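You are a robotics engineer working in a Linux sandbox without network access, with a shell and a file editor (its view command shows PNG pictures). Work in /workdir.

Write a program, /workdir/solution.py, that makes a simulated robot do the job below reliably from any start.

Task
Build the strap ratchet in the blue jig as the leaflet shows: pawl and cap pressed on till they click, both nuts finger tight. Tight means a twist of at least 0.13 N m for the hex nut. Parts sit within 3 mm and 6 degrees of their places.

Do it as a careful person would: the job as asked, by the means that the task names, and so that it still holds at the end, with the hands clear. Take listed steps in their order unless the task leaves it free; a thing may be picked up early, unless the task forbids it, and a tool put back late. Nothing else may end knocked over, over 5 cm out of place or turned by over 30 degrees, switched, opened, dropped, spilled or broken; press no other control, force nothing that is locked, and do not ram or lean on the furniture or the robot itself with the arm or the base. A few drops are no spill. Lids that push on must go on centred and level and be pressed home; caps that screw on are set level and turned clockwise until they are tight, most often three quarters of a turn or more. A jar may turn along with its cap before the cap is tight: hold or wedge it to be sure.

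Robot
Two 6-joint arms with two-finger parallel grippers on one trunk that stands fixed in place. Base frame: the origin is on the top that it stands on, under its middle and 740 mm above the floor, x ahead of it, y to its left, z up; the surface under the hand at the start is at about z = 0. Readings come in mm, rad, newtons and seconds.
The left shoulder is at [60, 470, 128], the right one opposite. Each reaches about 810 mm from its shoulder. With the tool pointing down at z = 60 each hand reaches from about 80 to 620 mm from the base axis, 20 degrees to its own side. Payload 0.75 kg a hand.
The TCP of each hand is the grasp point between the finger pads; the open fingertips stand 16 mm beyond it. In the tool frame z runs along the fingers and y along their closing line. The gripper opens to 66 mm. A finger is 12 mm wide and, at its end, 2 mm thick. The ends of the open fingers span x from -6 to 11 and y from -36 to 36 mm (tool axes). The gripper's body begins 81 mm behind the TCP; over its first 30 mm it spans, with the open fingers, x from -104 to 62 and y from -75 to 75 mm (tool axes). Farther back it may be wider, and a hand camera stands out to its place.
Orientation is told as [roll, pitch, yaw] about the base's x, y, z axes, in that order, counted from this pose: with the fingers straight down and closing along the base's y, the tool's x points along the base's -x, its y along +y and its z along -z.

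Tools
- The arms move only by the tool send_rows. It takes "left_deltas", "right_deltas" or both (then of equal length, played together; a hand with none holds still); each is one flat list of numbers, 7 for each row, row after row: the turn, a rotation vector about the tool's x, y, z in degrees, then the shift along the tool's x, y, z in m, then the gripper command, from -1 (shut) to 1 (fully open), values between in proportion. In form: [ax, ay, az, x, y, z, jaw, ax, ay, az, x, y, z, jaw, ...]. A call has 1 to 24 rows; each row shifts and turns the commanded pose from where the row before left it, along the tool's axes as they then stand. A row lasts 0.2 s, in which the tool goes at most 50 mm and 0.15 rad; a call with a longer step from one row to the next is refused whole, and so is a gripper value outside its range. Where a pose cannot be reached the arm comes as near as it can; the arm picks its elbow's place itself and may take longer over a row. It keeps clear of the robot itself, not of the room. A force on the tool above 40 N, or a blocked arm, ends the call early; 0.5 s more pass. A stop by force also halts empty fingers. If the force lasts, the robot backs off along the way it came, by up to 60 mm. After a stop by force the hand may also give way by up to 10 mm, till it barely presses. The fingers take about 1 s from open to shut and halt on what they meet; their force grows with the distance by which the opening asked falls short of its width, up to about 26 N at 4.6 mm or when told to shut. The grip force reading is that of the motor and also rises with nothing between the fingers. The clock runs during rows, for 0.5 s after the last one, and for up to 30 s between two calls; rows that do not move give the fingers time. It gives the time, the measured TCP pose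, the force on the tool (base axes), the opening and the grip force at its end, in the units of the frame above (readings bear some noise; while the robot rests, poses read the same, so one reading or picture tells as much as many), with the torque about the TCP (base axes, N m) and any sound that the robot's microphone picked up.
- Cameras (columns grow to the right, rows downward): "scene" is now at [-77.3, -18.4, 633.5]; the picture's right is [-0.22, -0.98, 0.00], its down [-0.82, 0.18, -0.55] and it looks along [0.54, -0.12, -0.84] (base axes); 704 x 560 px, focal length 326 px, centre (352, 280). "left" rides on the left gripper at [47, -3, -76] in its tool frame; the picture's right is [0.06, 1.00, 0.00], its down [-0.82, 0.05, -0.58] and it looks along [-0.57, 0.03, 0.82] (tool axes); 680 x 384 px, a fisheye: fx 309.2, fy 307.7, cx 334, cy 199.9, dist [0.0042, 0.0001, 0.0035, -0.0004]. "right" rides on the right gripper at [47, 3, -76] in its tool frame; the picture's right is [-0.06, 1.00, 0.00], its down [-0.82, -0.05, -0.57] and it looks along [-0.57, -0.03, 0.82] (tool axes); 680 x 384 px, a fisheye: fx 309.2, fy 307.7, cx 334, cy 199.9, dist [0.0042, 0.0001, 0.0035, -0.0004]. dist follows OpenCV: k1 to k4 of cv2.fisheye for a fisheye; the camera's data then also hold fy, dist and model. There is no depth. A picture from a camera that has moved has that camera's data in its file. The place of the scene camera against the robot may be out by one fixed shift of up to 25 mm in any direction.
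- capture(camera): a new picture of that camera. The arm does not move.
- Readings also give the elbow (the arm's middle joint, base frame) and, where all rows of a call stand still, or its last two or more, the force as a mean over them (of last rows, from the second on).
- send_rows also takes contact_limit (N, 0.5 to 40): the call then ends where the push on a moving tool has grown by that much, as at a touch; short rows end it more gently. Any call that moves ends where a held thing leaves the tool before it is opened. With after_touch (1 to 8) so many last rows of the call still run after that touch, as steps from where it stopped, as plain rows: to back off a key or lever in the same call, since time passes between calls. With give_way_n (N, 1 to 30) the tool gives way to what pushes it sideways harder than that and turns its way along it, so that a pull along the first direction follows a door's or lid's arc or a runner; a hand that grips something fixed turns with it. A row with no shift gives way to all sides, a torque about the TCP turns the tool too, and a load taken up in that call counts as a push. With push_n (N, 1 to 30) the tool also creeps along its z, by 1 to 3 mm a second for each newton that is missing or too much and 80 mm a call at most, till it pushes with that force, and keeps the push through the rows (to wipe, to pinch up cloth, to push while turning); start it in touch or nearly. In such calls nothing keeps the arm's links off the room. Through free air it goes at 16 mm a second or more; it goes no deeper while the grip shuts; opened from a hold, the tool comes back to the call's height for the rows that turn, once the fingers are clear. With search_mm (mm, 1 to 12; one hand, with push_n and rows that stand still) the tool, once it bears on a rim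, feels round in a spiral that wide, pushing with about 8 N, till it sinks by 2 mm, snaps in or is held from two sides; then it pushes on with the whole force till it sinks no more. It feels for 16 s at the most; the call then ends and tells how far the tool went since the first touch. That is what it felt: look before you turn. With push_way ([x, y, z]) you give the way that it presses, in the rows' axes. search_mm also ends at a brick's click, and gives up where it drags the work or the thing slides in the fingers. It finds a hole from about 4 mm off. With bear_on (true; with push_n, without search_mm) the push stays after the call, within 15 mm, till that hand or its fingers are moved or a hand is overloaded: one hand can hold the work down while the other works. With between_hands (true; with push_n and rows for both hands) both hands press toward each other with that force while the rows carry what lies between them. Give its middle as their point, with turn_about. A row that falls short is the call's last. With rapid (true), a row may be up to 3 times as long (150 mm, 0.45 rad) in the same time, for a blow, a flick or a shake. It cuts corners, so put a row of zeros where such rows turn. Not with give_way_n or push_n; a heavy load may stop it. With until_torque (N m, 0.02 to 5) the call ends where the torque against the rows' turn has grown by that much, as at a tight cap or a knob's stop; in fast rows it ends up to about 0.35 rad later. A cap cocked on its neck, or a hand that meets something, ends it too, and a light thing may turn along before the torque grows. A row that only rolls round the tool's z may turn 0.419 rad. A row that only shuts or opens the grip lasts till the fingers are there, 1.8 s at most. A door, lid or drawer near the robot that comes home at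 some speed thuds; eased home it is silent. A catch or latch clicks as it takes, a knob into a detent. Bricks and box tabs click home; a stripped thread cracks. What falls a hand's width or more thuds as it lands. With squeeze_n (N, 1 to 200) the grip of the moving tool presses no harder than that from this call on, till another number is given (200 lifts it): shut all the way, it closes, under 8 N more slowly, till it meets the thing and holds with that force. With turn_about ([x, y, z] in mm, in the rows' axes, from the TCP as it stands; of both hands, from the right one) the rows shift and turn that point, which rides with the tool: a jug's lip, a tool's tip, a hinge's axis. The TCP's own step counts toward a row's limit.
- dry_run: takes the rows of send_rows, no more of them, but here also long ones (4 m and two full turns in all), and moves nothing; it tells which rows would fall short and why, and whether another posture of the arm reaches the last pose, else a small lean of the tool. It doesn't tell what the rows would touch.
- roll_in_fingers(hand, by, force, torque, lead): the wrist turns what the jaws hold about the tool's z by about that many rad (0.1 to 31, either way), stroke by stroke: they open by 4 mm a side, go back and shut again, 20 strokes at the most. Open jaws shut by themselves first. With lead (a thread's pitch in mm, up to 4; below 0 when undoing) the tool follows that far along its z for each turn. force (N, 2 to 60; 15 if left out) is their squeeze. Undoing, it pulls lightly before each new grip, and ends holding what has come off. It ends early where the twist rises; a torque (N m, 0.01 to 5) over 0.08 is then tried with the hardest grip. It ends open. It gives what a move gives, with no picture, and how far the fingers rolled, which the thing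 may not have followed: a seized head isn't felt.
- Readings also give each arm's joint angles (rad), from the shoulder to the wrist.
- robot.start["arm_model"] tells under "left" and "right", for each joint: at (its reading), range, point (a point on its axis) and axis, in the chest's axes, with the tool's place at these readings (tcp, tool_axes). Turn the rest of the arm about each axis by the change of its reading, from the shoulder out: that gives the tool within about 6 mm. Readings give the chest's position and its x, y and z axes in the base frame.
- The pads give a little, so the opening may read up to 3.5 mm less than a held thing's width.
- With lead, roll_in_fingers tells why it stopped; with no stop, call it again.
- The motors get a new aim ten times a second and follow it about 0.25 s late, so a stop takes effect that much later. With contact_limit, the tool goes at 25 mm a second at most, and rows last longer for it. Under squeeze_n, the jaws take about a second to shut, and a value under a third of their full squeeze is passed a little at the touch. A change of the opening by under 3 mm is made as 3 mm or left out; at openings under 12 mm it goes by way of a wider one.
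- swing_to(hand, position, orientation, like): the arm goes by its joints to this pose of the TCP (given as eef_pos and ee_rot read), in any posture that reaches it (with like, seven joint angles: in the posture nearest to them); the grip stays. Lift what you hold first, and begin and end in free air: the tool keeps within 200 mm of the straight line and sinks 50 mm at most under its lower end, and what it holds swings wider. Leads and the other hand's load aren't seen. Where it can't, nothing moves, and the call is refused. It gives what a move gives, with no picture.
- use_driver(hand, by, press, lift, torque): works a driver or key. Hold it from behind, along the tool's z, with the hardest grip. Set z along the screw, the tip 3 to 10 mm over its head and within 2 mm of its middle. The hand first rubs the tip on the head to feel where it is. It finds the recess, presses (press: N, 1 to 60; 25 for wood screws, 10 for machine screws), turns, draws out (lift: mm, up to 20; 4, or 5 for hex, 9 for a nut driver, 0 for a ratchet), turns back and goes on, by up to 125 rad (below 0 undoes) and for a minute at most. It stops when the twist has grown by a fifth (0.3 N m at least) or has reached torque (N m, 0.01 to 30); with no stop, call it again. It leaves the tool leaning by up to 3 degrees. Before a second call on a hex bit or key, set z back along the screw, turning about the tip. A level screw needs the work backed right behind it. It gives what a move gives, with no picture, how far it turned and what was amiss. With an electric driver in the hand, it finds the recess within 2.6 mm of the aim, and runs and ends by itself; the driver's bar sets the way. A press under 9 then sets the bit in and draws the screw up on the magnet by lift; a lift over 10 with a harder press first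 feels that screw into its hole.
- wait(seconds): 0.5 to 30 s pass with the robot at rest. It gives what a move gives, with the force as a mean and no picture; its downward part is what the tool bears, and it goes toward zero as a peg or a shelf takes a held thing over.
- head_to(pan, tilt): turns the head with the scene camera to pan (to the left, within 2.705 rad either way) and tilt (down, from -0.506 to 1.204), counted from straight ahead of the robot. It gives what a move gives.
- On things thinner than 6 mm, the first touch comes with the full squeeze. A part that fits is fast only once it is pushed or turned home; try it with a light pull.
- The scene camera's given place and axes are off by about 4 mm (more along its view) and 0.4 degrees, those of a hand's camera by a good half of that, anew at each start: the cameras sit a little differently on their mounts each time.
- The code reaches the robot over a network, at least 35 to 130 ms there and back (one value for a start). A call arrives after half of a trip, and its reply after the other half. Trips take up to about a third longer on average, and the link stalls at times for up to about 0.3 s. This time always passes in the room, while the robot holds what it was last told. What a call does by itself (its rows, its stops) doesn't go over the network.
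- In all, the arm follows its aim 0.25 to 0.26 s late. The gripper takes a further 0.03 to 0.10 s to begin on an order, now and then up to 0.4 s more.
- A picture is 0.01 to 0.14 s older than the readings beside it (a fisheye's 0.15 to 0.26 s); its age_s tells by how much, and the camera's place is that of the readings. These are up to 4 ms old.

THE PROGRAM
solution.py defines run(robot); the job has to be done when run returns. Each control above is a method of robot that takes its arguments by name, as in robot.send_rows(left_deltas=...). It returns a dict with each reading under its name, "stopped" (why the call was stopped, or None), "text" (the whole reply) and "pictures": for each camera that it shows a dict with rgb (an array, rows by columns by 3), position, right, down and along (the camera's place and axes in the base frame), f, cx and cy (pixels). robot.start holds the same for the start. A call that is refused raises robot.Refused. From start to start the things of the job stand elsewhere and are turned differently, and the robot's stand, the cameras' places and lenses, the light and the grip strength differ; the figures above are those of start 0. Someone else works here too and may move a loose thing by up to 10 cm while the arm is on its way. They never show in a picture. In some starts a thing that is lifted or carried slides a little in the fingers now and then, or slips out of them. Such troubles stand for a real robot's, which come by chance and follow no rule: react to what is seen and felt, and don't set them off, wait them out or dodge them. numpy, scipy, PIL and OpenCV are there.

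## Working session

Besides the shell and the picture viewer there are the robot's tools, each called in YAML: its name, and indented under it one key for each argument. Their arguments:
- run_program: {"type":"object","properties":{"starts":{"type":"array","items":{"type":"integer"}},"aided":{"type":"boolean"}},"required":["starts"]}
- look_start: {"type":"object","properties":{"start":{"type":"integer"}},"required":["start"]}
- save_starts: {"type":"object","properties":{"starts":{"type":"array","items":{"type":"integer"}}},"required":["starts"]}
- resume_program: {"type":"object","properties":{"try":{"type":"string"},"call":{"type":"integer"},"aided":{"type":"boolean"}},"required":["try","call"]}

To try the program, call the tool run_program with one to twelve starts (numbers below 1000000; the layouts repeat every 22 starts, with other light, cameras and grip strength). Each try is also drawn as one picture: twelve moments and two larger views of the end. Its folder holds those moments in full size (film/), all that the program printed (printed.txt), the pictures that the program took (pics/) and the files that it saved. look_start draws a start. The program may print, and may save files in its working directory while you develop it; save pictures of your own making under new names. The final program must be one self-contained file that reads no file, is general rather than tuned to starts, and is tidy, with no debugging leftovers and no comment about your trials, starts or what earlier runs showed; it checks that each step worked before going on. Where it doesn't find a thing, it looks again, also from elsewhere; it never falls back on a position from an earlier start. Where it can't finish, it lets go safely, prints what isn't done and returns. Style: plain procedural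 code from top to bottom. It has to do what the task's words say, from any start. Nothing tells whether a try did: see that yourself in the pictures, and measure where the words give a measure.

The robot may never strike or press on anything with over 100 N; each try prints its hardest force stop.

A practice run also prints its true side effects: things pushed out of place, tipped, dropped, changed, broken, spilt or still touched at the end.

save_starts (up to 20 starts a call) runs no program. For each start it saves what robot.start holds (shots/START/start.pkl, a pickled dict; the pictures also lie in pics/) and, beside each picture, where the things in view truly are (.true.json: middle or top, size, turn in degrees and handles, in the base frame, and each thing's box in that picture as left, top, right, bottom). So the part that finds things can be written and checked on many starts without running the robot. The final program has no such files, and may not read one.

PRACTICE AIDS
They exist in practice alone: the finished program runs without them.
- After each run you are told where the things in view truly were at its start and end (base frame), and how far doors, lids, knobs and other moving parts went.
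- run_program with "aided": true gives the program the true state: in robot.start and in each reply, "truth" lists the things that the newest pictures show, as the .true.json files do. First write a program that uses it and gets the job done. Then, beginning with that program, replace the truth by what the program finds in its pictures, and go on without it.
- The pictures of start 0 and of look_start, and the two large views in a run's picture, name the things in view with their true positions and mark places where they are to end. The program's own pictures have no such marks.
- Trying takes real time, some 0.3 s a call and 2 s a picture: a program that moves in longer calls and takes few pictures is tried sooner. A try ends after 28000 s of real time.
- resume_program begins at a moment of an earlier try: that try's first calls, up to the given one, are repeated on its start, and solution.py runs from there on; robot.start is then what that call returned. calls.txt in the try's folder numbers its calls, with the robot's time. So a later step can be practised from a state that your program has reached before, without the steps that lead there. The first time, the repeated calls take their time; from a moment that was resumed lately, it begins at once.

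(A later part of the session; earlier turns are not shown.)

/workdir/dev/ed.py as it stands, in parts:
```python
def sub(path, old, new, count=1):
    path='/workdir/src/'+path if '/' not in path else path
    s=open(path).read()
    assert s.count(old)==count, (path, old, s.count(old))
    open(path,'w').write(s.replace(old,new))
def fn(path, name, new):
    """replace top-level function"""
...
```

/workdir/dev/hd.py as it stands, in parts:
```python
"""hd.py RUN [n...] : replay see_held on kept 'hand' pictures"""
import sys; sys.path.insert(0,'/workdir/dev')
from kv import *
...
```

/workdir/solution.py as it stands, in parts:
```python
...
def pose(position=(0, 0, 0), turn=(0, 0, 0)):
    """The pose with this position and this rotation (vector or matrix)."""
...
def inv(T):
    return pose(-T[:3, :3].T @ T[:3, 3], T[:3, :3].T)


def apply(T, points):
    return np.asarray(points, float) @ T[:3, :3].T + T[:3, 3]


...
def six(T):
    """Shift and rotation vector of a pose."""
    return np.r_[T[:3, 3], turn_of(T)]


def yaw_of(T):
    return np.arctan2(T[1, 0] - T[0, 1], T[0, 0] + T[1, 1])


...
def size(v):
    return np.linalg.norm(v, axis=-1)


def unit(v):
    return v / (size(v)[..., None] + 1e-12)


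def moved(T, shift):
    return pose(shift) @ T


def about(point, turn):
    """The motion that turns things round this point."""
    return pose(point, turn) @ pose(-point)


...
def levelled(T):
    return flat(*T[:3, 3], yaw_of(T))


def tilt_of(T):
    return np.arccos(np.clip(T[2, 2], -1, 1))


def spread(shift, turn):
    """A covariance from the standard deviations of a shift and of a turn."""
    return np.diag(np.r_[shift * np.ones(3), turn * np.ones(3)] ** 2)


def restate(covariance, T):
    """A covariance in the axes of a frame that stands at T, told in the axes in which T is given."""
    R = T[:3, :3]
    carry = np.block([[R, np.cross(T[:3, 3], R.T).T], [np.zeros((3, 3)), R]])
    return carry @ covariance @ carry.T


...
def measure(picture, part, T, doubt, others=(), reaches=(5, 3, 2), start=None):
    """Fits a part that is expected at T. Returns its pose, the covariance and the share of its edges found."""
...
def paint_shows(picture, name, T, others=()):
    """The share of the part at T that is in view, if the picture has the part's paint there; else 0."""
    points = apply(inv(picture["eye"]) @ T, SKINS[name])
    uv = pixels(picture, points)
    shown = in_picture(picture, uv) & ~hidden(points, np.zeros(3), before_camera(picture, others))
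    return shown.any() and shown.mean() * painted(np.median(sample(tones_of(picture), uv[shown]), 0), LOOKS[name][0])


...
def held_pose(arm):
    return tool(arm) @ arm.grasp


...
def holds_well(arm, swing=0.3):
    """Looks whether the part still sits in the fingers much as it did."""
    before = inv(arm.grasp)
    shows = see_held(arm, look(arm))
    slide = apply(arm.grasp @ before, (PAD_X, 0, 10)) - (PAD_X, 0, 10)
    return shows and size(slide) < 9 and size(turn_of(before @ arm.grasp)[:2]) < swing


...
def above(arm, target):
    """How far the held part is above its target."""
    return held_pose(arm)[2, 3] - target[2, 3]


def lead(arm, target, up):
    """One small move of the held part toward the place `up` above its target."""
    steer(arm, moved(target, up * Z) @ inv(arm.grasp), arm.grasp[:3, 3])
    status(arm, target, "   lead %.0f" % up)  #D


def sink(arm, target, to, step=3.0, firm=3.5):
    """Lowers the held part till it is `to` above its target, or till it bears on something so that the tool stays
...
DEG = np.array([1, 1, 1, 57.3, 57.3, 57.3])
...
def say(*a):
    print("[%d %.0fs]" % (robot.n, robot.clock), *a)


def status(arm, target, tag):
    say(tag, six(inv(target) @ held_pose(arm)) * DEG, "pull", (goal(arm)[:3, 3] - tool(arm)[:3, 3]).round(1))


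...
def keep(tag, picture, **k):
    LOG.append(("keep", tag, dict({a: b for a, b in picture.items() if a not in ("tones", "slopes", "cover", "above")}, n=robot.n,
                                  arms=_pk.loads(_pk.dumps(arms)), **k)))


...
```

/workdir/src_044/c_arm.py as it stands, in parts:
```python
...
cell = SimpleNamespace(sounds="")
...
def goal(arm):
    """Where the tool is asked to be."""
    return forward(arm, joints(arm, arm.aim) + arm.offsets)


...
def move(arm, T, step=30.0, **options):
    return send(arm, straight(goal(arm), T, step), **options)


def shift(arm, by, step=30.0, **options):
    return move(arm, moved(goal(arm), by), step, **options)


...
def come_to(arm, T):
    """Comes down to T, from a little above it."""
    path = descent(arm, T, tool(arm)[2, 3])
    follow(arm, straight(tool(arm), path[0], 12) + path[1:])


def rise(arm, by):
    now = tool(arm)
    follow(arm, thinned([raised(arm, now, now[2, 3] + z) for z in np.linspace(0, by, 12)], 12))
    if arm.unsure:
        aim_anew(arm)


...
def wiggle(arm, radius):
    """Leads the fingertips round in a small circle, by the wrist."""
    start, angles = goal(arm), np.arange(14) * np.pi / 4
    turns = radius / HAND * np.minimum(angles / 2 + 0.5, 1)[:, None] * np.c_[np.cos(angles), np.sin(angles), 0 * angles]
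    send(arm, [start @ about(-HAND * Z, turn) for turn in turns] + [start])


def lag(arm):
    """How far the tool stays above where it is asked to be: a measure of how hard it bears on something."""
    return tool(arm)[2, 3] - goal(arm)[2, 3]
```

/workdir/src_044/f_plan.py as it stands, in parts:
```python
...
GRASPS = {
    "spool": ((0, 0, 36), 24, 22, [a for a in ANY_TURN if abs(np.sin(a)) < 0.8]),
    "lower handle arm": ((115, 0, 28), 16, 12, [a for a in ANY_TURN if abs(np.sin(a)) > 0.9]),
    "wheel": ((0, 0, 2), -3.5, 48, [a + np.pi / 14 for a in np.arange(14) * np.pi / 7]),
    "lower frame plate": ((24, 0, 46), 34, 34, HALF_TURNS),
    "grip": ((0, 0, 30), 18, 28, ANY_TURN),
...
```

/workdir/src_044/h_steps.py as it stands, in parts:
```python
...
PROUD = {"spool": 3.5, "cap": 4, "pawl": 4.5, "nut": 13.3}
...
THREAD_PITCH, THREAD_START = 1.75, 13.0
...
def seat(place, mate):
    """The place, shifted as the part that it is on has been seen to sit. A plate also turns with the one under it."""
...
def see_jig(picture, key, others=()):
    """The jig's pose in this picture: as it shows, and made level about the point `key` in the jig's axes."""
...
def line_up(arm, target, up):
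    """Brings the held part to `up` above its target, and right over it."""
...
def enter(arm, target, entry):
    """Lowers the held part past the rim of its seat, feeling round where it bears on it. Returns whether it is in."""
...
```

```bash
cd /workdir && cat src/h_steps.py src/i_run.py
```

```text
# ---------------------------------------------------------------- the assembly

# The leaflet's steps: the part, the earlier step whose part it goes on (None: the jig), its place on that, the turns
# that are as good, and how far above its place it first meets its seat.
STEPS = (
    ("spool", None, flat(0, 0, 14, 0), HALF_TURNS, 9.5),
    ("lower handle arm", 0, flat(0, 0, 24, 0), (0,), 88),
    ("wheel", 0, flat(0, 0, 28, 0), HALF_TURNS, 84),
    ("lower frame plate", 0, flat(0, 0, 32, np.pi), (0,), 80),
    ("grip", 1, flat(115, 0, 28, 0), ANY_TURN, 89),
    ("sleeve", 3, flat(-100, 0, 36, 0), ANY_TURN, 72),
    ("upper frame plate", 3, flat(0, 0, 90, np.pi), (0,), 22),
    ("wheel", 0, flat(0, 0, 94, 0), HALF_TURNS, 18),
    ("upper handle arm", 1, flat(0, 0, 98, 0), (0,), 19),
    ("cap", 0, flat(0, 0, 103.5, 0), ANY_TURN, 8.5),
    ("pawl", 6, flat(-55, 4, 94, 0), (0,), 10),
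    ("nut", 1, flat(115, 0, 102, 0), ANY_TURN, 15),
    ("nut", 3, flat(-100, 0, 94, 0), ANY_TURN, 14),
)
# How far above its place a part may rest before it is pressed or screwed home.
PROUD = {"spool": 3.5, "cap": 4, "pawl": 4.5, "nut": 13.3}
TIP = 0.1
THREAD_PITCH, THREAD_START = 1.75, 13.0


def find_missing():
    """Looks for the parts that are still needed and whose places are not known."""
    names = [step[0] for step in STEPS[len(cell.built):]]
    for part in cell.loose:
        names.remove(part.name)
    if names:
        seek(names, cell.spot)


def seat(place, mate):
    """The place, shifted as the part that it is on has been seen to sit. A plate also turns with the one under it."""
    if mate is None:
        return place
    name, _, planned, _, _ = STEPS[mate]
    off = cell.built[mate][1] @ inv(planned)
    if name == "spool":
        return moved(place, off[:3, 3] * [1, 1, 0])
    return levelled(off) @ place


def see_jig(picture, key, others=()):
    """The jig's pose in this picture: as it shows, and made level about the point `key` in the jig's axes."""
    near, wide = (restate(spread(*doubt), pose(key)) for doubt in ((1.5, 0.005), (4, 0.012)))
    T, _, found = measure(picture, cell.assembly, cell.jig, near, others, (6, 4, 2))
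    if found < 0.6:
        guesses = [nearer(picture, cell.jig, key, factor) for factor in (0.94, 0.97, 1, 1.03, 1.06)]
        for _, guess in search(picture, cell.assembly, guesses, 16, others)[:3]:
            U, _, more = measure(picture, cell.assembly, cell.jig, wide, others, (6, 4, 2), guess)
            T, found = (U, more) if more > found + 0.1 else (T, found)
    J = moved(levelled(T), apply(T, key) - apply(levelled(T), key))
    say("  jig found %.2f" % found, six(inv(cell.jig) @ J) * DEG); keep("jig", picture, T=T, shape=cell.assembly)  #D
    if found < 0.45:
        raise Trouble("the jig is not where it was")
    return T, J


def see_seat(arm, place, mate, entry):
    """Measures the held part and its seat in a new picture. Returns where the part belongs."""
    picture = look(arm)
    if not see_held(arm, picture):
        raise Trouble(f"the {arm.held.name} does not show in the fingers")
    held = [(arm.held.shape, held_pose(arm))]
    jig = see_jig(picture, apply(place, entry * Z), held)[1]
    if mate is not None:
        part, T = cell.built[mate]
        others = held + [(JIG, jig)] + [(other, jig @ U) for other, U in cell.built if U is not T]
        doubt = spread([0.6, 0.6, 0.3], [0.002, 0.002, 0.008])
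        fit, covariance, found = measure(picture, part, jig @ T, doubt, others, (4, 2))
        say("  mate found %.2f" % found, six(inv(jig @ T) @ fit) * DEG)  #D
        if found > 0.5:
            cell.built[mate] = part, flat(*(inv(jig) @ fit)[:2, 3], T[2, 3], yaw_of(inv(jig) @ fit))
    return jig @ seat(place, mate)


def line_up(arm, target, up):
    """Brings the held part to `up` above its target, and right over it."""
    off = six(inv(moved(target, up * Z)) @ held_pose(arm))
    if size(off[:2]) > 4.5 or size(off[3:5]) > 0.025 or not -1.5 < off[2] < 12:
        come_to(arm, moved(target, (up + 3) * Z) @ inv(arm.grasp))
        status(arm, target, "   again")  #D
    for count in range(5):
        off = six(inv(target) @ held_pose(arm))
        if off[2] < up + 1.2 and size(off[:2]) < 0.55 + 0.1 * count and abs(off[5]) < 0.015:
            break
        lead(arm, target, max(up, off[2] - 6))


def enter(arm, target, entry):
    """Lowers the held part past the rim of its seat, feeling round where it bears on it. Returns whether it is in."""
    inside = THREAD_START if arm.held.name == "nut" else entry - 3
    for _ in range(6):
        if above(arm, target) < inside or lag(arm) > 2.5:
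            break
        lead(arm, target, above(arm, target) - 2.5)
    for radius in (2.0, 3.2, 0):
        if above(arm, target) < max(entry - 1.2, inside) and sink(arm, target, inside, 2, 2):
            return True
        if radius:
            shift(arm, min(lag(arm) - 3, 1) * Z, rest=0)
            wiggle(arm, radius)
            status(arm, target, "   wiggle")  #D
    return False


def tip_in(arm, target, entry):
    """Sets the spool's flange into its close socket: aslant, near side first. Returns whether it is in."""
    inward = unit((arm.shoulder - cell.jig[:3, 3]) * [1, 1, 0])
    aslant = about(target[:3, 3], TIP * np.cross(Z, inward)) @ target
    line_up(arm, moved(aslant, -1.5 * inward), entry + 3)
    for _ in range(4):
        if above(arm, target) > entry + 0.7 and lag(arm) < 1.5:
            lead(arm, moved(aslant, -1.5 * inward), max(above(arm, target) - 2, entry - 0.3))
    lead(arm, moved(aslant, 0.6 * inward), entry)
    if not enter(arm, moved(aslant, 0.6 * inward), entry):
        return False
    ends = [joints(arm, T) for T in (goal(arm), about(held_pose(arm)[:3, 3], -TIP * np.cross(Z, inward)) @ goal(arm))]
    return send(arm, [forward(arm, q) for q in np.linspace(*ends, 5)])


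def put(arm, place, mate, entry):
    """Lowers the held part onto its seat. Where it catches, it is measured, lifted and tried again a little aside.
    Returns where the part belongs."""
    name = arm.held.name
    inward = unit((arm.shoulder - cell.jig[:3, 3]) * [1, 1, 0])
    T = moved(cell.jig @ seat(place, mate), (entry + 10) * Z)
    T = about(T[:3, 3], TIP * np.cross(Z, inward) * (name == "spool")) @ T
    hover(arm, T)
    if not holds_well(arm) or name == "nut" and tilt_of(arm.grasp) < np.pi - 0.09:
        raise Trouble(f"the {name} has slid in the fingers")
    come_to(arm, T @ inv(arm.grasp))
    target = see_seat(arm, place, mate, entry)
    for attempt in range(6):
        aside = moved(target, 1.0 * (attempt > 1) * np.array([np.cos(2.2 * attempt), np.sin(2.2 * attempt), 0]))
        if name == "spool":
            entered = tip_in(arm, aside, entry)
        elif attempt and above(arm, target) < entry - 4 and tilt_of(held_pose(arm)) < 0.08:
            back = about(held_pose(arm)[:3, 3], yaw_of(inv(held_pose(arm)) @ target) * Z)
            move(arm, moved(back @ goal(arm), (lag(arm) - 3) * Z))
            entered = above(arm, target) > PROUD.get(name, 2)
            if entered:
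                wiggle(arm, 2.5)
        else:
            line_up(arm, aside, entry + 3)
            entered = enter(arm, aside, entry)
        if entered and name != "nut" and sink(arm, target, 12, 25):
            sink(arm, target, 2.2 if name in ("cap", "pawl") else 0.3, 4, 3.5 + attempt)
        target = see_seat(arm, place, mate, max(above(arm, target), 0))
        status(arm, target, "put %d" % attempt)  #D
        off = inv(target) @ held_pose(arm)
        down = apply(off, GRASPS[name][0][0] * X)[2] < PROUD.get(name, 2) and size(off[:2, 3]) < 4
        if down and tilt_of(off) < 0.12 and (abs(yaw_of(off)) < 0.06 or name != "pawl"):
            return target
    raise Trouble(f"the {name} does not go onto its seat")


def see_built(picture, name, place, entry):
    """The pose in the jig's axes in which the picture shows the part on its seat, home or not; or None."""
    part = SHAPES[name]
    jig = see_jig(picture, place[:3, 3], [(part, cell.jig @ place)])[0]
    turns = np.arange(-13, 13) * 0.12 if name in ("spool", "pawl") else (0, 0.12, -0.12, 0.35, -0.35)
    guesses = [jig @ place @ pose(z * Z, a * Z) for z in np.arange(0, entry + 2, 3.0) for a in turns]
    guesses = [jig @ place] + [T for _, T in search(picture, part, guesses, 8, [(cell.assembly, jig)])[:3]]
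    doubt = spread([1.2, 1.2, 2], [0.01, 0.01, 0.08])
    fits = [measure(picture, part, T, doubt, [(cell.assembly, jig)], (6, 4, 2)) for T in guesses]
    T, _, found = max(fits, key=lambda fit: fit[2] + 0.05 * (fit is fits[0]))
    say("built", name, np.array([fit[2] for fit in fits]), six(inv(jig @ place) @ T) * DEG); keep("built " + name, picture, T=T, name=name)  #D
    say("   paint", paint_shows(picture, name, T, [(cell.assembly, jig)]))  #D
    return levelled(inv(jig) @ T) if found > 0.58 and paint_shows(picture, name, T, [(cell.assembly, jig)]) else None


def press_home(arm, post, top):
    """Presses on the point `top` with the shut fingertips, harder and harder, till it clicks."""
    point = np.array([PAD_X, 0, TIP_Z])
    T, arm.jaw = moved(post, top - apply(post, point)), 0
    set_jaw(arm, 0, rest=0)
    come_to(arm, moved(T, 6 * Z))
    home_in(arm, moved(T, 1.5 * Z), point)
    for force in (12, 19, 26, 30):
        if "snap" not in cell.sounds:
            down = [float(value) for value in -goal(arm)[2, :3]]
            take_in(robot.send_rows(**rows_for(arm, arm.aim, [arm.aim] * 7), push_n=force, push_way=down))
            arm.unsure = True
            say("  push", force, apply(tool(arm), point) - top, arm.force, cell.sounds)  #D
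    rise(arm, 70)


def roll(arm, by, down=0.0, step=0.3, axis=0.0, **options):
    """Turns the tool clockwise, as seen from above, and lowers it meanwhile. Returns whether it got there."""
    start, shares = goal(arm), np.linspace(0, 1, int(abs(by) / step) + 2)[1:]
    return send(arm, [moved(start, -down * k * Z) @ about(axis * X, by * k * Z) for k in shares], **options)


def see_nut(arm, nut, seat_height):
    """The pose of the nut on its stud, turned as nearly like the tool as its six sides allow. Far down the thread it
    hardly shows against the steel under it, but it cannot have come off."""
    picture, yaw = look(arm), yaw_of(tool(arm) @ pose(turn=DOWN))
    doubt = spread([1, 1, 1.5], [0.02, 0.02, 0.15])
    fits = [measure(picture, SHAPES["nut"], flat(*nut[:3, 3] + z * Z, yaw + a), doubt, [(cell.assembly, cell.jig)],
                    (7, 5, 3, 2)) for z in (0, 2) for a in (0, 0.35, -0.35)]
    T, _, found = max(fits, key=lambda fit: fit[2])
    say("   nut %.2f" % found, T[:3, 3] - nut[:3, 3], "to tool", apply(inv(tool(arm)) @ T, 6 * Z), "yaw %.0f" % (57.3 * wrap(yaw_of(T) - yaw, np.pi / 3))); keep("nut", picture, T=T, name="nut")  #D
    if found < 0.45 and nut[2, 3] > seat_height + 8:
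        raise Trouble("the nut is not on its stud")
    T = T if found > 0.45 else nut
    cell.threaded = inv(cell.jig) @ T if T[2, 3] < seat_height + 8 else None
    return flat(*T[:3, 3], yaw + wrap(yaw_of(T) - yaw, np.pi / 3))


def grip_nut(arm, nut, pad):
    """Shuts the open fingers on the nut's flats, with the nut's axis `pad` beside the tool's."""
    T, point = nut @ grasp_pose((0, 0, 7), 5, 0, 0, pad), np.array([pad, 0, TIP_Z])
    off = six(inv(T) @ tool(arm))
    if size(off[:2]) > 6 or size(off[3:5]) > 0.04 or not -6 < off[2] < 3:
        come_to(arm, moved(T, 3 * Z))
    elif abs(off[5]) > 0.05:
        roll(arm, -off[5], rest=1)
    home_in(arm, moved(T, 0.5 * Z), point)
    set_jaw(arm, 0, rest=0)
    if abs(arm.opening - 18) > 2.5:
        raise Trouble("the fingers missed the nut")


def twist(arm):
    return cell.reply[arm.hand + "_wrist_torque"][2]


def stroke(arm, nut, seat_height):
    """Turns the gripped nut as far as the wrist goes, opens the fingers and turns them back. Returns the nut's new
    pose, and whether it has run freely."""
    by, before = 2.6 - joints(arm, arm.aim)[5], joints(arm, arm.told)[5]
    end = max(nut[2, 3] - by * THREAD_PITCH / (2 * np.pi), seat_height)
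    free = roll(arm, by, np.clip(apply(tool(arm), TIP_Z * Z)[2] - end - 5.5, 0, 2), until_torque=0.15)
    turned = joints(arm, arm.told)[5] - before
    nut = moved(levelled(nut), -turned * THREAD_PITCH / (2 * np.pi) * Z) @ pose(turn=-turned * Z)
    say("  stroke", free, "q5 %.2f" % joints(arm, arm.told)[5], "w", arm.opening, "tq", twist(arm), "height %.1f" % (nut[2, 3] - seat_height), "tips %.1f" % (apply(tool(arm), TIP_Z * Z) - nut[:3, 3])[2], "lag %.1f" % lag(arm))  #D
    arm.held, arm.jaw = None, 32
    shift(arm, max(lag(arm) + 5, 0) * Z, rest=3)
    roll(arm, -np.pi / 3 * np.floor((joints(arm, arm.aim)[5] + (2.7 if free else 0.5)) / (np.pi / 3)), step=0.41)
    return see_nut(arm, nut, seat_height), free


def tighten(arm, nut):
    """Turns the seated nut in small steps till the twist has grown well over what is asked, and opens the fingers.
    Returns whether it did grow so."""
    roll(arm, 0.1)
    friction, twists = twist(arm), [0]
    grip_nut(arm, nut, PAD_X)
    while len(twists) < 22 and min(twists[-2:]) < 0.26:
        roll(arm, 0.025 if twists[-1] > 0.08 else 0.06, axis=PAD_X)
        twists.append(twist(arm) - friction)
    say("  tighten friction", friction, np.array(twists), "w", arm.opening)  #D
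    set_jaw(arm, 32)
    return min(twists[-2:]) >= 0.26


def screw_on(arm, nut, seat_height):
    """Runs the nut down its stud, stroke by stroke, and tightens it. Returns its pose."""
    if arm.held:
        shift(arm, (lag(arm) - 2) * Z)
    else:
        arm.jaw, nut = 32, see_nut(arm, nut, seat_height)
        grip_nut(arm, nut, 0)
    for _ in range(16):
        nut, free = stroke(arm, nut, seat_height)
        if not free and nut[2, 3] < seat_height + 4:
            if tighten(arm, nut):
                rise(arm, 45)
                return nut
            nut = see_nut(arm, nut, seat_height)
        grip_nut(arm, nut, 0)
    raise Trouble("the nut does not get tight")


def check_built(arm, picture, name, place, turns, entry):
    """The pose, in the jig's axes, of the part where it is seen to sit on its seat; else None."""
    T = see_built(picture, name, place, entry)
    if T is None:
        picture = look_at(apply(cell.jig @ place, SHAPES[name]["middle"]), 190, arm) or picture
        T = see_built(picture, name, place, entry)
    if T is None:
        return cell.threaded
    off = inv(place) @ T
    if off[2, 3] < PROUD.get(name, 2) + 0.5 and (len(turns) > 2 or abs(wrap(yaw_of(off), 2 * np.pi / len(turns))) < 0.08):
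        return T
    say("MISPLACED", name)  #D
    cell.loose.append(SimpleNamespace(name=name, shape=SHAPES[name], pose=cell.jig @ T))
    return None


def do_step(name, mate, place, turns, entry):
    """Works at a step of the leaflet till the part is seen to sit in its place, and is fast where it has to be.
    Returns its turn there."""
    post, troubled, cell.threaded = None, False, None
    for _ in range(14):
        try:
            for each in arms.values() if troubled else ():
                post = None if each.held else post
                back_off(each)
            troubled = False
            if post is None:
                seated = cell.jig @ seat(place, mate)
                arm, chosen = fetch(name, [seated @ pose(turn=a * Z) for a in turns], entry + 22)
                post, cell.sounds = chosen @ inv(arm.grasp), ""
                checkpoint("held%d" % len(cell.built))  #D
                target = put(arm, place @ inv(seated) @ chosen, mate, entry)
                post = target @ inv(arm.grasp)
                if name == "nut":
                    return yaw_of(inv(cell.jig) @ screw_on(arm, held_pose(arm), target[2, 3]))
                let_go(arm)
                set_jaw(arm, OPEN, rest=0)
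                picture = look(arm)
            else:
                top = apply(cell.jig @ place, SHAPES[name]["corners"])[:, 2].max()
                picture = look_from(arm, raised(arm, post, max(post[2, 3] + 45, top + 35)))
            T = check_built(arm, picture, name, seat(place, mate), turns, entry)
            if T is None:
                post = None
            elif name == "nut":
                return yaw_of(inv(cell.jig) @ screw_on(arm, cell.jig @ T, (cell.jig @ place)[2, 3]))
            elif name in ("cap", "pawl") and "snap" not in cell.sounds:
                press_home(arm, post, apply(cell.jig @ T, 13 * Z))
            else:
                return yaw_of(T)
        except Trouble as trouble:
            say("TROUBLE", trouble)  #D
            troubled = True
    raise Trouble(f"the {name} does not get into its place")


def survey():
    """Learns the arms' offsets and finds everything on the table."""
    for arm in arms.values():
        park(arm)
    overview()
    pictures = []
    for arm in arms.values():
        use(arm)
        pictures += calibrate(arm)
    cell.furniture[-1] = LEAFLET, moved(cell.furniture[-1][1], (cell.jig - cell.jig_guess)[:3, 3] * [1, 1, 0])
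    for picture in pictures:
        arm = arms[picture["hand"]]
        picture.update(eye=forward(arm, picture["joints"] + arm.offsets) @ arm.mount, cover=fingers(inv(arm.mount), OPEN))
    list_views(pictures[0])
    seek([step[0] for step in STEPS], pictures=pictures)


def run(machine):
    global robot
    robot = machine
    set_up(robot.start)
    try:
        survey()
        checkpoint("survey")  #D
        for name, mate, place, turns, entry in STEPS:
            turn = do_step(name, mate, place, turns, entry)
            cell.built.append((SHAPES[name], flat(*seat(place, mate)[:3, 3], turn)))
            cell.assembly = joined([(JIG, np.eye(4))] + cell.built)
            checkpoint("built%d" % len(cell.built))  #D
        print("The ratchet is built.")
    except Exception as trouble:
        import traceback; print(traceback.format_exc())  #D
        print(f"Stopped: {trouble}. Not done: " + ", ".join(step[0] for step in STEPS[len(cell.built):]) + ".")
    for arm, action in product(arms.values(), (back_off, lay_down, park)):
        try:
            action(arm)
        except (Trouble, robot.Refused) as trouble:
            print(f"The {arm.hand} hand may not be clear: {trouble}.")
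```

```bash
cd /workdir && cat src/f_plan.py src/z_dev.py trials/t16.py trials/d18.py
```

```text
# ---------------------------------------------------------------- choosing a grasp

LEANS = (0, 0.17, -0.17, 0.35, -0.35, 0.52, -0.52)
# With other leans these parts would hide their seats from the camera.
FINE_LEANS = {"spool": LEANS[:6], "lower handle arm": LEANS[:4] + LEANS[5:6], "pawl": LEANS[:5], "nut": (0,)}
STEEP_LEANS = tuple(side * lean for lean in (0.7, 0.85, 1.0, 1.3, 1.57, 1.85) for side in (1, -1))

# Per part: the point between the pads, the height of the fingertips, the width there and the tool's turns on the part.
GRASPS = {
    "spool": ((0, 0, 36), 24, 22, [a for a in ANY_TURN if abs(np.sin(a)) < 0.8]),
    "lower handle arm": ((115, 0, 28), 16, 12, [a for a in ANY_TURN if abs(np.sin(a)) > 0.9]),
    "wheel": ((0, 0, 2), -3.5, 48, [a + np.pi / 14 for a in np.arange(14) * np.pi / 7]),
    "lower frame plate": ((24, 0, 46), 34, 34, HALF_TURNS),
    "grip": ((0, 0, 30), 18, 28, ANY_TURN),
    "sleeve": ((0, 0, 28), 16, 19, ANY_TURN),
    "upper frame plate": ((46, 0, 2), -4, 37, HALF_TURNS),
    "upper handle arm": ((52, 0, 2), -4, 36, HALF_TURNS),
    "cap": ((0, 0, 7), 2.5, 31, ANY_TURN),
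    "pawl": ((0, 0, 8.5), 4.5, 18, [a for a in ANY_TURN if np.cos(a + 0.35) < -0.8]),
    "nut": ((0, 0, 7), 2.5, 19, np.arange(6) * np.pi / 3),
}
PAD_X, TIP_Z = 3.8, 15.8


def grasp_pose(point, tips, turn, lean, pad=PAD_X):
    """The tool's pose that has the point between the pads and the lowest corner of the fingertips at this height, or
    no lower where the tool leans far."""
    corner = 5.2 * abs(np.sin(lean))
    beyond = (point[2] - tips - corner) / np.cos(lean) if abs(lean) < 0.6 else 6
    height = max(point[2], tips + corner + beyond * np.cos(lean))
    return flat(*point[:2], height, turn) @ pose(turn=-lean * Y) @ pose(turn=DOWN) @ pose((-pad, 0, beyond - TIP_Z))


def passable(arm, T):
    """Whether the arm keeps clear of its own base and of the camera's pole round this pose."""
    if joints(arm, T)[2] < 2.3 and size(T[:2, 3]) > 200:
        return True
    T = moved(T, 4 * unit((arm.shoulder - T[:3, 3]) * [1, 1, 0]) - 5 * Z)
    over, there = (joints(arm, U) - arm.offsets for U in (raised(arm, T, 200), T))
    aims = [forward(arm, q) for q in [*np.linspace(joints(arm, arm.aim), over, 6)[1:], there]]
    answer = robot.dry_run(**rows_for(arm, arm.aim, aims))["text"]
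    return "fall short" not in answer or "other arm" in answer


def room(T, opening, things, rise=60):
    """How far the gripper stays from the things on its way straight down to T."""
    points = apply(T, gripper_points(opening))
    if points[:, 2].min() < -4 or apply(T, BODY_SKIN)[:, 2].min() < 8:
        return 0
    return clearance(np.vstack([points + z * Z for z in np.linspace(0, rise, 4)]), things, 12)


def grasps(name, leans, T):
    """The tool's poses on a part that is taken or set down at the height and with the tilt of T."""
    point, tips, _, turns = GRASPS[name]
    if tips < 0 and T[2, 3] < 15:
        tips = -0.5
    if tilt_of(T) > 1.2:
        turns = np.arctan2(T[2, 1], T[2, 0]) + HALF_TURNS
    return np.array([grasp_pose(point, tips, turn, lean, 0 if name == "nut" and not lean else PAD_X)
                     for turn, lean in product(turns, leans)])


def awkward_grasps(name, T):
    """Grasps that are good enough to get a part out of a tight spot: toward an end, at any turn, or canted."""
    half = SHAPES[name]["middle"][2]
    if tilt_of(T) > 1.2:
        ends = [0] + [k * half - GRASPS[name][0][2] for k in (0.4, 1.6) if half > 25]
        return np.array([pose(along * Z) @ G for along in ends for G in grasps(name, LEANS + STEEP_LEANS, T)])
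    if name in ("spool", "pawl"):
        return np.array([pose(turn=a * Z) @ G for a in ANY_TURN[::6] for G in grasps(name, LEANS[:5], T)])
    return np.array([pose(along * X) @ G @ about(TIP_Z * Z, cant * X) for G in grasps(name, LEANS[:3], T)
                     for along in ((0, -25, 32) if "upper" in name else (0,)) for cant in (0, 0.13, -0.13, 0.25, -0.25)])


def effort(arm, places, holds, rise):
    """How ill it suits the arm to come down on each of the places (rows) with each of the grasps (columns)."""
    T = np.array(places)[:, None] @ holds
    lean, cant = np.arccos(np.clip(-T[..., 2, 2], -1, 1)), np.abs(T[..., 2, 1])
    return strain(arm, T) + strain(arm, moved(T, rise * Z)) + np.where(lean < 1.1, 1.25 * lean + 3 * cant, np.inf)


def jaw_for(part):
    """How far the fingers open to come down round the part."""
    return OPEN if 0.1 < tilt_of(part.pose) < 1.2 and part.shape["middle"][2] > 25 else min(GRASPS[part.name][2] + 12, OPEN)


def plan(part, holds, places, dues, rise):
    """The best way to take the part with one of the grasps to one of the places, each with its due, from `rise` above.
    Returns its cost, and the arm, the grasp and the place."""
    hands, width = list(arms.values()), GRASPS[part.name][2]
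    costs = np.array([effort(arm, [part.pose], holds, 35) + effort(arm, places, holds, rise)
                      + np.reshape(dues, (-1, 1)) for arm in hands])
    things, best, rooms = standing(part) + cell.stands, (np.inf, None), {}
    for h, p, g in zip(*np.unravel_index(np.argsort(costs, None), costs.shape)):
        arm, P, G = hands[h], places[p], holds[g]
        if costs[h, p, g] >= best[0]:
            break
        if (h, g) not in rooms:
            gap = room(part.pose @ G, jaw_for(part), things)
            rooms[h, g] = gap if gap > 1 and passable(arm, part.pose @ G) else 0
        if rooms[h, g] and costs[h, p, g] + 6 / rooms[h, g] - 0.5 < best[0]:
            gap = min(rooms[h, g], 3 + room(P @ G, min(width + 8, OPEN), things, rise))
            if gap > 3 or gap == rooms[h, g]:
                if costs[h, p, g] + 6 / gap - 0.5 < best[0] and passable(arm, P @ G):
                    best = (costs[h, p, g] + 6 / gap - 0.5, (arm, G, P))
    return best


def free_spots(part, stance):
    """The poses in which the part, tilted as in `stance`, rests clear of everything on the table, each with a due for
    being near something or far away."""
    middle = apply(stance, part.shape["middle"])
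    stance = moved(stance, -np.r_[middle[:2], lowest(part.name, stance)])
    things, outline, spots, dues = standing(part) + cell.stands, skin(part.shape, 12), [], []
    for x, y in product(range(125, 520, 35), range(-420, 421, 35)):
        for yaw in ANY_TURN[::2] if clearance(np.array([(x, y, 5)]), things) > 20 else ():
            gap = clearance(apply(flat(x, y, 0, yaw) @ stance, outline), things, 60)
            if gap > 18:
                spots.append(flat(x, y, 0, yaw) @ stance)
                far = size(((x, y, 0) - middle_of(part))[:2])
                dues.append(40 / gap + far / 500 + 2 * (far < 25))
    return np.array(spots), np.array(dues)


def relay_spots(part, stance, holds, places, dues, rise):
    """The free spots that best suit going on with one of the grasps to one of the places, and their dues."""
    spots, own = free_spots(part, stance)
    costs = np.array([(effort(arm, places, holds, rise) + dues[:, None]).min(0) + effort(arm, spots, holds, 35)
                      for arm in arms.values()]).min(0)
    own += costs.min(1)
    some, things = np.argsort(own)[:500], standing(part) + cell.stands
    for k in some if tilt_of(stance) > 1.2 else ():
        own[k] += 5 * (room(spots[k] @ holds[costs[k].argmin()], OPEN, things) < 8)
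    return spots[some], own[some]


def plans(part, places, rise):
    """The best ways to take the part to one of the places: straight there, else to stand on the table first, else to
    lie or stand better on it before that."""
    name, tilt, dues = part.name, tilt_of(part.pose), np.zeros(len(places))
    leans = FINE_LEANS.get(name, LEANS)
    yield plan(part, grasps(name, leans, part.pose), places, dues, rise)
    spots, dues = relay_spots(part, np.eye(4), grasps(name, leans, np.eye(4)), places, dues, rise)
    holds = grasps(name, LEANS + STEEP_LEANS * int(tilt > 0.3), pose(turn=part.pose[:3, :3]))
    yield plan(part, holds, spots, dues, 25)
    if tilt > 1.2:
        spots, dues = relay_spots(part, at_rest(name, part.pose), holds, spots, dues, 25)
    yield plan(part, awkward_grasps(name, part.pose), moved(spots, 6 * Z), dues, 25)


def choose(name, places, rise):
    """The part of this name that gets to one of the places best, the stops that it needs on the table, and the way.
    Where a part lies and both its ends are alike, either may count as its top."""
    options = []
    for part in (part for part in cell.loose if part.name == name):
        either_end = name in ("grip", "sleeve", "nut") and tilt_of(part.pose) > 1.2
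        for T in [part.pose] + [part.pose @ about(part.shape["middle"], np.pi * X)] * int(either_end):
            part.pose = T
            for stops, (cost, way) in enumerate(plans(part, places, rise)):
                options.append((cost + 3 * stops + size(T[:3, 3] - places[0][:3, 3]) / 500, T, part, stops, way))
                if way and (cost < 6 or not stops):
                    break
    _, T, part, stops, way = min(options, key=lambda option: option[0])
    part.pose = T
    if not way:
        forget(part)
        raise Trouble(f"no hand can get at the {name}")
    return part, stops, way


# ================================================================ DEV ONLY
import pickle as _pk, os as _os, time as _time
np.set_printoptions(precision=2, suppress=True, linewidth=200)
DEG = np.array([1, 1, 1, 57.3, 57.3, 57.3])


class _Log:
    f = None
    def append(s, x):
        s.f = s.f or open("log.pkl", "wb")
        _pk.dump(x, s.f); s.f.flush()


LOG = _Log()


class Logged:
    def __init__(s, r):
        s.r = r; s.start = r.start; s.Refused = r.Refused; s.n = 0; s.truth = r.start.get("truth"); s.clock = r.start["clock"]
        LOG.append(("start", {}, r.start))

    def __getattr__(s, name):
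        def call(**k):
            reply = getattr(s.r, name)(**k)
            s.n += 1
            LOG.append((name, k, {a: b for a, b in reply.items() if a != "pictures"}))
            if reply.get("truth"): s.truth = reply["truth"]
            s.clock = reply.get("clock", s.clock)
            if name != "dry_run" and (reply.get("stopped") or any("reach" in key for key in reply)):
                print("   !!", s.n, name, reply.get("stopped"), [(key, reply[key]) for key in reply if "reach" in key])
            for key in reply:
                if "sound" in key or "hear" in key: print("   SOUND", s.n, key, reply[key])
            return reply
        return call


def say(*a):
    print("[%d %.0fs]" % (robot.n, robot.clock), *a)


def status(arm, target, tag):
    say(tag, six(inv(target) @ held_pose(arm)) * DEG, "pull", (goal(arm)[:3, 3] - tool(arm)[:3, 3]).round(1))


def checkpoint(name):
    _pk.dump(dict(arms=arms, cell=cell, n=robot.n), open("ck_%s.pkl" % name, "wb"))
    say("checkpoint", name)


def restore(path):
    d = _pk.load(open(path, "rb")); arms.update(d["arms"]); cell.__dict__.update(d["cell"].__dict__); robot.n = d["n"]


def keep(tag, picture, **k):
    LOG.append(("keep", tag, dict({a: b for a, b in picture.items() if a not in ("tones", "slopes", "cover", "above")}, n=robot.n,
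                                  arms=_pk.loads(_pk.dumps(arms)), **k)))


final_run = run


def run(real):
    global robot
    import sys
    robot = Logged(real); out = sys.stdout; sys.stdout = open("log.txt", "w", buffering=1); t0 = _time.time()
    try:
        trial()
    except Exception:
        import traceback; print(traceback.format_exc())
    say("end", "wall %.0f cpu %.0f rss %d" % (_time.time() - t0, _time.process_time(), __import__("resource").getrusage(0).ru_maxrss // 1000))
    sys.stdout = out; print(open("log.txt").read()[-130:])


def trial():
    final_run(robot)


DROP = (0, 1, 2)
LAST = 3


def trial():
    rng = np.random.default_rng(int(abs(robot.start["left_eef_pos"][0] * 10 + robot.start["right_force"][0] * 1000)))
    real_put, done = put, set()

    def dropping_put(arm, place, mate, entry):
        k = len(cell.built)
        if k in DROP and k not in done:
            done.add(k)
            T = moved(cell.jig @ place, (entry + 40) * Z) @ inv(arm.grasp)
            path = route(arm, tool(arm), T, 200, 0)
            cut = int(rng.integers(2, 8))
            follow(arm, path[:cut], rest=0)
            name, arm.held, arm.jaw = arm.held.name, None, OPEN
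            follow(arm, path[cut:cut + 2])
            cell.spot = tool(arm)[:3, 3]
            say("DROP", name, cell.spot)
            raise Trouble("dropped")
        return real_put(arm, place, mate, entry)

    real_find = find_missing

    def telling_find():
        real_find()
        name = STEPS[len(cell.built)][0]
        if len(cell.built) in done:
            say("KNOWN", [(middle_of(p).round(), round(57.3 * tilt_of(p.pose))) for p in cell.loose if p.name == name],
                [(t["centre"], t["tilt"]) for t in robot.truth or () if name.split()[-1] in t["name"] and name.split()[0] in t["name"] and "cap" not in t["name"]])

    real_step = do_step

    def limited_step(*a):
        if len(cell.built) >= LAST:
            raise Failure("enough")
        return real_step(*a)

    globals().update(put=dropping_put, find_missing=telling_find, do_step=limited_step)
    final_run(robot)
```

```bash
cd /workdir && cat dev/ed.py && cat > /tmp/e1.py <<'EOF'
import sys
sys.path.insert(0,'/workdir/dev'); from ed import *
fn('h_steps.py','see_jig','''def see_jig(picture, key, others=()):
    """The jig's pose in this picture: as it shows, and made level about the point `key` in the jig's axes. The jig is
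    screwed down, so where it is mostly hidden it is taken to be where it was measured."""
    T, _, found = measure(picture, cell.assembly, cell.jig, restate(spread(1.5, 0.005), pose(key)), others, (6, 4, 2))
    T = T if found > 0.45 else cell.jig
    J = moved(levelled(T), apply(T, key) - apply(levelled(T), key))
    say("  jig found %.2f" % found, six(inv(cell.jig) @ J) * DEG); keep("jig", picture, T=T, shape=cell.assembly)  #D
    return T, J
''')
fn('h_steps.py','line_up','''def line_up(arm, target, up):
    """Brings the held part to `up` above its target, and right over it."""
    off = six(inv(moved(target, up * Z)) @ held_pose(arm))
    if size(off[:2]) > 4.5 or size(off[3:5]) > 0.025 or not -1.5 < off[2] < 16:
        come_to(arm, moved(target, (up + 8) * Z) @ inv(arm.grasp))
        status(arm, target, "   again")  #D
    for count in range(6):
        off = six(inv(target) @ held_pose(arm))
        if off[2] < up + 1.2 and size(off[:2]) < 0.55 + 0.1 * count and abs(off[5]) < 0.015:
            break
        lead(arm, target, max(up, off[2] - 6))
''')
fn('h_steps.py','enter','''def enter(arm, target, entry, feel=False):
    """Lowers the held part past the rim of its seat, feeling round where it bears on it or, with feel, all the way.
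    Returns whether it is in."""
    name = arm.held.name
    inside = THREAD_START if name == "nut" else entry - (9 if "upper" in name else 3)
    for _ in range(8):
        if above(arm, target) < inside or lag(arm) > 2.5:
            break
        if feel and above(arm, target) < entry:
            wiggle(arm, 2.0)
        lead(arm, target, above(arm, target) - 2.5)
    for radius in (2.0, 3.2, 0):
        if above(arm, target) < max(entry - 1.2, inside) and sink(arm, target, inside, 2, 2):
            return True
        if radius:
            shift(arm, min(lag(arm) - 3, 1) * Z, rest=0)
            wiggle(arm, radius)
            status(arm, target, "   wiggle")  #D
    return False
''')
sub('h_steps.py','''def put(arm, place, mate, entry):''','''def work_free(arm, target):
    """Takes the load off a part that has caught on its way down, turns it right, centres it and moves it round a
    little. Returns whether it has farther to go."""
    back = about(held_pose(arm)[:3, 3], yaw_of(inv(held_pose(arm)) @ target) * Z)
    move(arm, moved(back @ goal(arm), lag(arm) * Z))
    if above(arm, target) < PROUD.get(arm.held.name, 2):
        return False
    for _ in range(2):
        lead(arm, target, above(arm, target) + 1)
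    shift(arm, (lag(arm) - 3) * Z)
    wiggle(arm, 2.5)
    return True


def put(arm, place, mate, entry):''')
sub('h_steps.py','''            back = about(held_pose(arm)[:3, 3], yaw_of(inv(held_pose(arm)) @ target) * Z)
            move(arm, moved(back @ goal(arm), (lag(arm) - 3) * Z))
            entered = above(arm, target) > PROUD.get(name, 2)
            if entered:
                wiggle(arm, 2.5)
        else:
            line_up(arm, aside, entry + 3)
            entered = enter(arm, aside, entry)
''','''            entered = work_free(arm, target)
        else:
            line_up(arm, aside, entry + 3)
            entered = enter(arm, aside, entry, attempt > 0) and (not overhang or holds_well(arm, 0.06))
''')
sub('h_steps.py','''    name = arm.held.name
    inward = unit((arm.shoulder - cell.jig[:3, 3]) * [1, 1, 0])
    T = moved(cell.jig @ seat(place, mate), (entry + 10) * Z)''','''    name, overhang = arm.held.name, GRASPS[arm.held.name][0][0]
    inward = unit((arm.shoulder - cell.jig[:3, 3]) * [1, 1, 0])
    T = moved(cell.jig @ seat(place, mate), (entry + 13) * Z)''')
sub('h_steps.py','''down = apply(off, GRASPS[name][0][0] * X)[2] < PROUD.get(name, 2) and size(off[:2, 3]) < 4''','''down = apply(off, overhang * X)[2] < PROUD.get(name, 2) + 0.35 * attempt and size(off[:2, 3]) < 4''')
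sub('h_steps.py','''    return levelled(inv(jig) @ T) if found > 0.58 and paint_shows(picture, name, T, [(cell.assembly, jig)]) else None''','''    shows = found > 0.9 or found > 0.58 and paint_shows(picture, name, T, [(cell.assembly, jig)])
    return levelled(inv(jig) @ T) if shows else None''')
sub('c_arm.py','''    """Comes down to T, from a little above it."""
''','''    """Comes down to T, from a little above it."""
    if arm.unsure:
        rise(arm, 25)
''')
sub('f_plan.py','''        tips = -0.5
''','''        tips, leans = -0.5, [lean for lean in leans if abs(lean) < 0.2 or tilt_of(T) > 0.3]
''')
sub('f_plan.py','''    corner = 5.2 * abs(np.sin(lean))
''','''    corner = 5.2 * abs(np.sin(lean)) + 1.5 * (abs(lean) > 1.2)
''')
EOF
python3 /tmp/e1.py && ./mk.sh /workdir/trials/t16.py && python3 dev/names.py solution.py; cat dev/hd.py; cat dev/plan1.py
```

```text
def sub(path, old, new, count=1):
    path='/workdir/src/'+path if '/' not in path else path
    s=open(path).read()
    assert s.count(old)==count, (path, old, s.count(old))
    open(path,'w').write(s.replace(old,new))
def fn(path, name, new):
    """replace top-level function"""
    import re
    path='/workdir/src/'+path
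    s=open(path).read()
    m=re.search(r'^def %s\(.*?(?=^\S|\Z)'%name, s, re.S|re.M) if False else None
    i=s.index('def %s('%name); j=i+4
    m=re.search(r'\n\n+(?=\S)', s[j:])
    end=j+m.start()+1 if m else len(s)
    open(path,'w').write(s[:i]+new.strip('\n')+'\n'+s[end:] if new.strip() else s[:i]+s[end:].lstrip('\n'))
unused ['_os', 'restore']
"""hd.py RUN [n...] : replay see_held on kept 'hand' pictures"""
import sys; sys.path.insert(0,'/workdir/dev')
from kv import *
import os,time
core.say=lambda *a:print(*a); core.keep=lambda *a,**k:None; core.DEG=DEG
run=sys.argv[1]; ns=[int(a) for a in sys.argv[2:]]
K=keeps(run); ims=[]
d=pickle.load(open(rundir(run)+'/ck_survey.pkl','rb')); cell.__dict__.update(d['cell'].__dict__)
for p in K:
    if p['tag'].startswith('hand') and (not ns or p['n'] in ns):
        arm=p['arm']; t=time.time(); print(p['n'],p['tag'],end=' ')
        if 'G' in os.environ and ims: arm.grasp=G0
        G0=arm.grasp.copy()
        ok=see_held(arm,p); print('    %.1fs'%(time.time()-t), six(inv(p['T'])@held_pose(arm))*DEG) if size(six(inv(p['T'])@held_pose(arm))*DEG)>1.5 else 0
        ims.append(ov(p,[(arm.held.shape,held_pose(arm))],1,(0,0,680,384)))
if ns: viz.tile(ims,1400)
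from kv import *
import time as tm, core, pickle
core.say=print; core.passable=lambda a,T: joints(a,T)[2]<2.35; core.aim_anew=lambda a:None
def tpose(t,name,flip=1):
    T=flat(*t["centre"], np.radians(t["yaw"]) + np.pi * ("frame" in name) + np.pi / 6 * (name == "nut"))
    if t['tilt']>5:
        T=flat(*t["centre"], np.radians(t["yaw"]))@pose(turn=flip*np.radians(t['tilt'])*X)
        if name=='pawl': T=T@pose(turn=0.15*Z)
        if name=='nut': T=flat(*t['centre'],np.radians(150))@pose(turn=0.72*Y)@pose(turn=0.2*Z)
    T=T @ pose(-SHAPES[name]['middle'])
    return moved(T,-lowest(name,T)*Z) if T[2,3]<5 or t['tilt']>5 else T
def layout(s):
    st=pickle.load(open(f'/workdir/shots/{s}/start.pkl','rb')); set_up(st)
    lf=truth(s,'leaflet')
    if lf: cell.furniture.append((LEAFLET,flat(*lf[0]['centre'][:2],0,np.radians(lf[0]['yaw']))))
    cell.jig=jig_in_scene(st['pictures']['scene'])
    cell.stands=[(S,flat(*truth(s,n)[0]['centre'][:2],0,np.radians(truth(s,n)[0]['yaw']))) for S,n in((BOARD,'board'),(REST,'rest'))]
    cell.loose=[SimpleNamespace(name=n,shape=SHAPES[n],pose=tpose(t,n)) for n in LOOKS for t in truth(s,n)]
if __name__=='__main__':
  for s in map(int,sys.argv[1:]):
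    layout(s)
    if cell.jig is None: print(s,'nojig'); continue
    out=[];t0=tm.time()
    for name,mate,place,turns,entry in STEPS:
        places=[cell.jig@place@pose(turn=a*Z) for a in turns]; r=''
        for k in range(5):
            try: p,stops,(arm,G,P)=choose(name,places,entry+22)
            except Exception as e: r+='FAIL '+str(e)[:20]; break
            r+=arm.hand[0]+'%d'%round(180-57.3*tilt_of(G))
            if not stops: forget(p); break
            p.pose=P; r+='>'
        out.append(name[:2]+name[6:7]+':'+r); cell.built.append((SHAPES[name],place)); cell.assembly=joined([(JIG,np.eye(4))]+cell.built)
    print(s,' '.join(out),'%.0fs'%(tm.time()-t0),flush=True)
```

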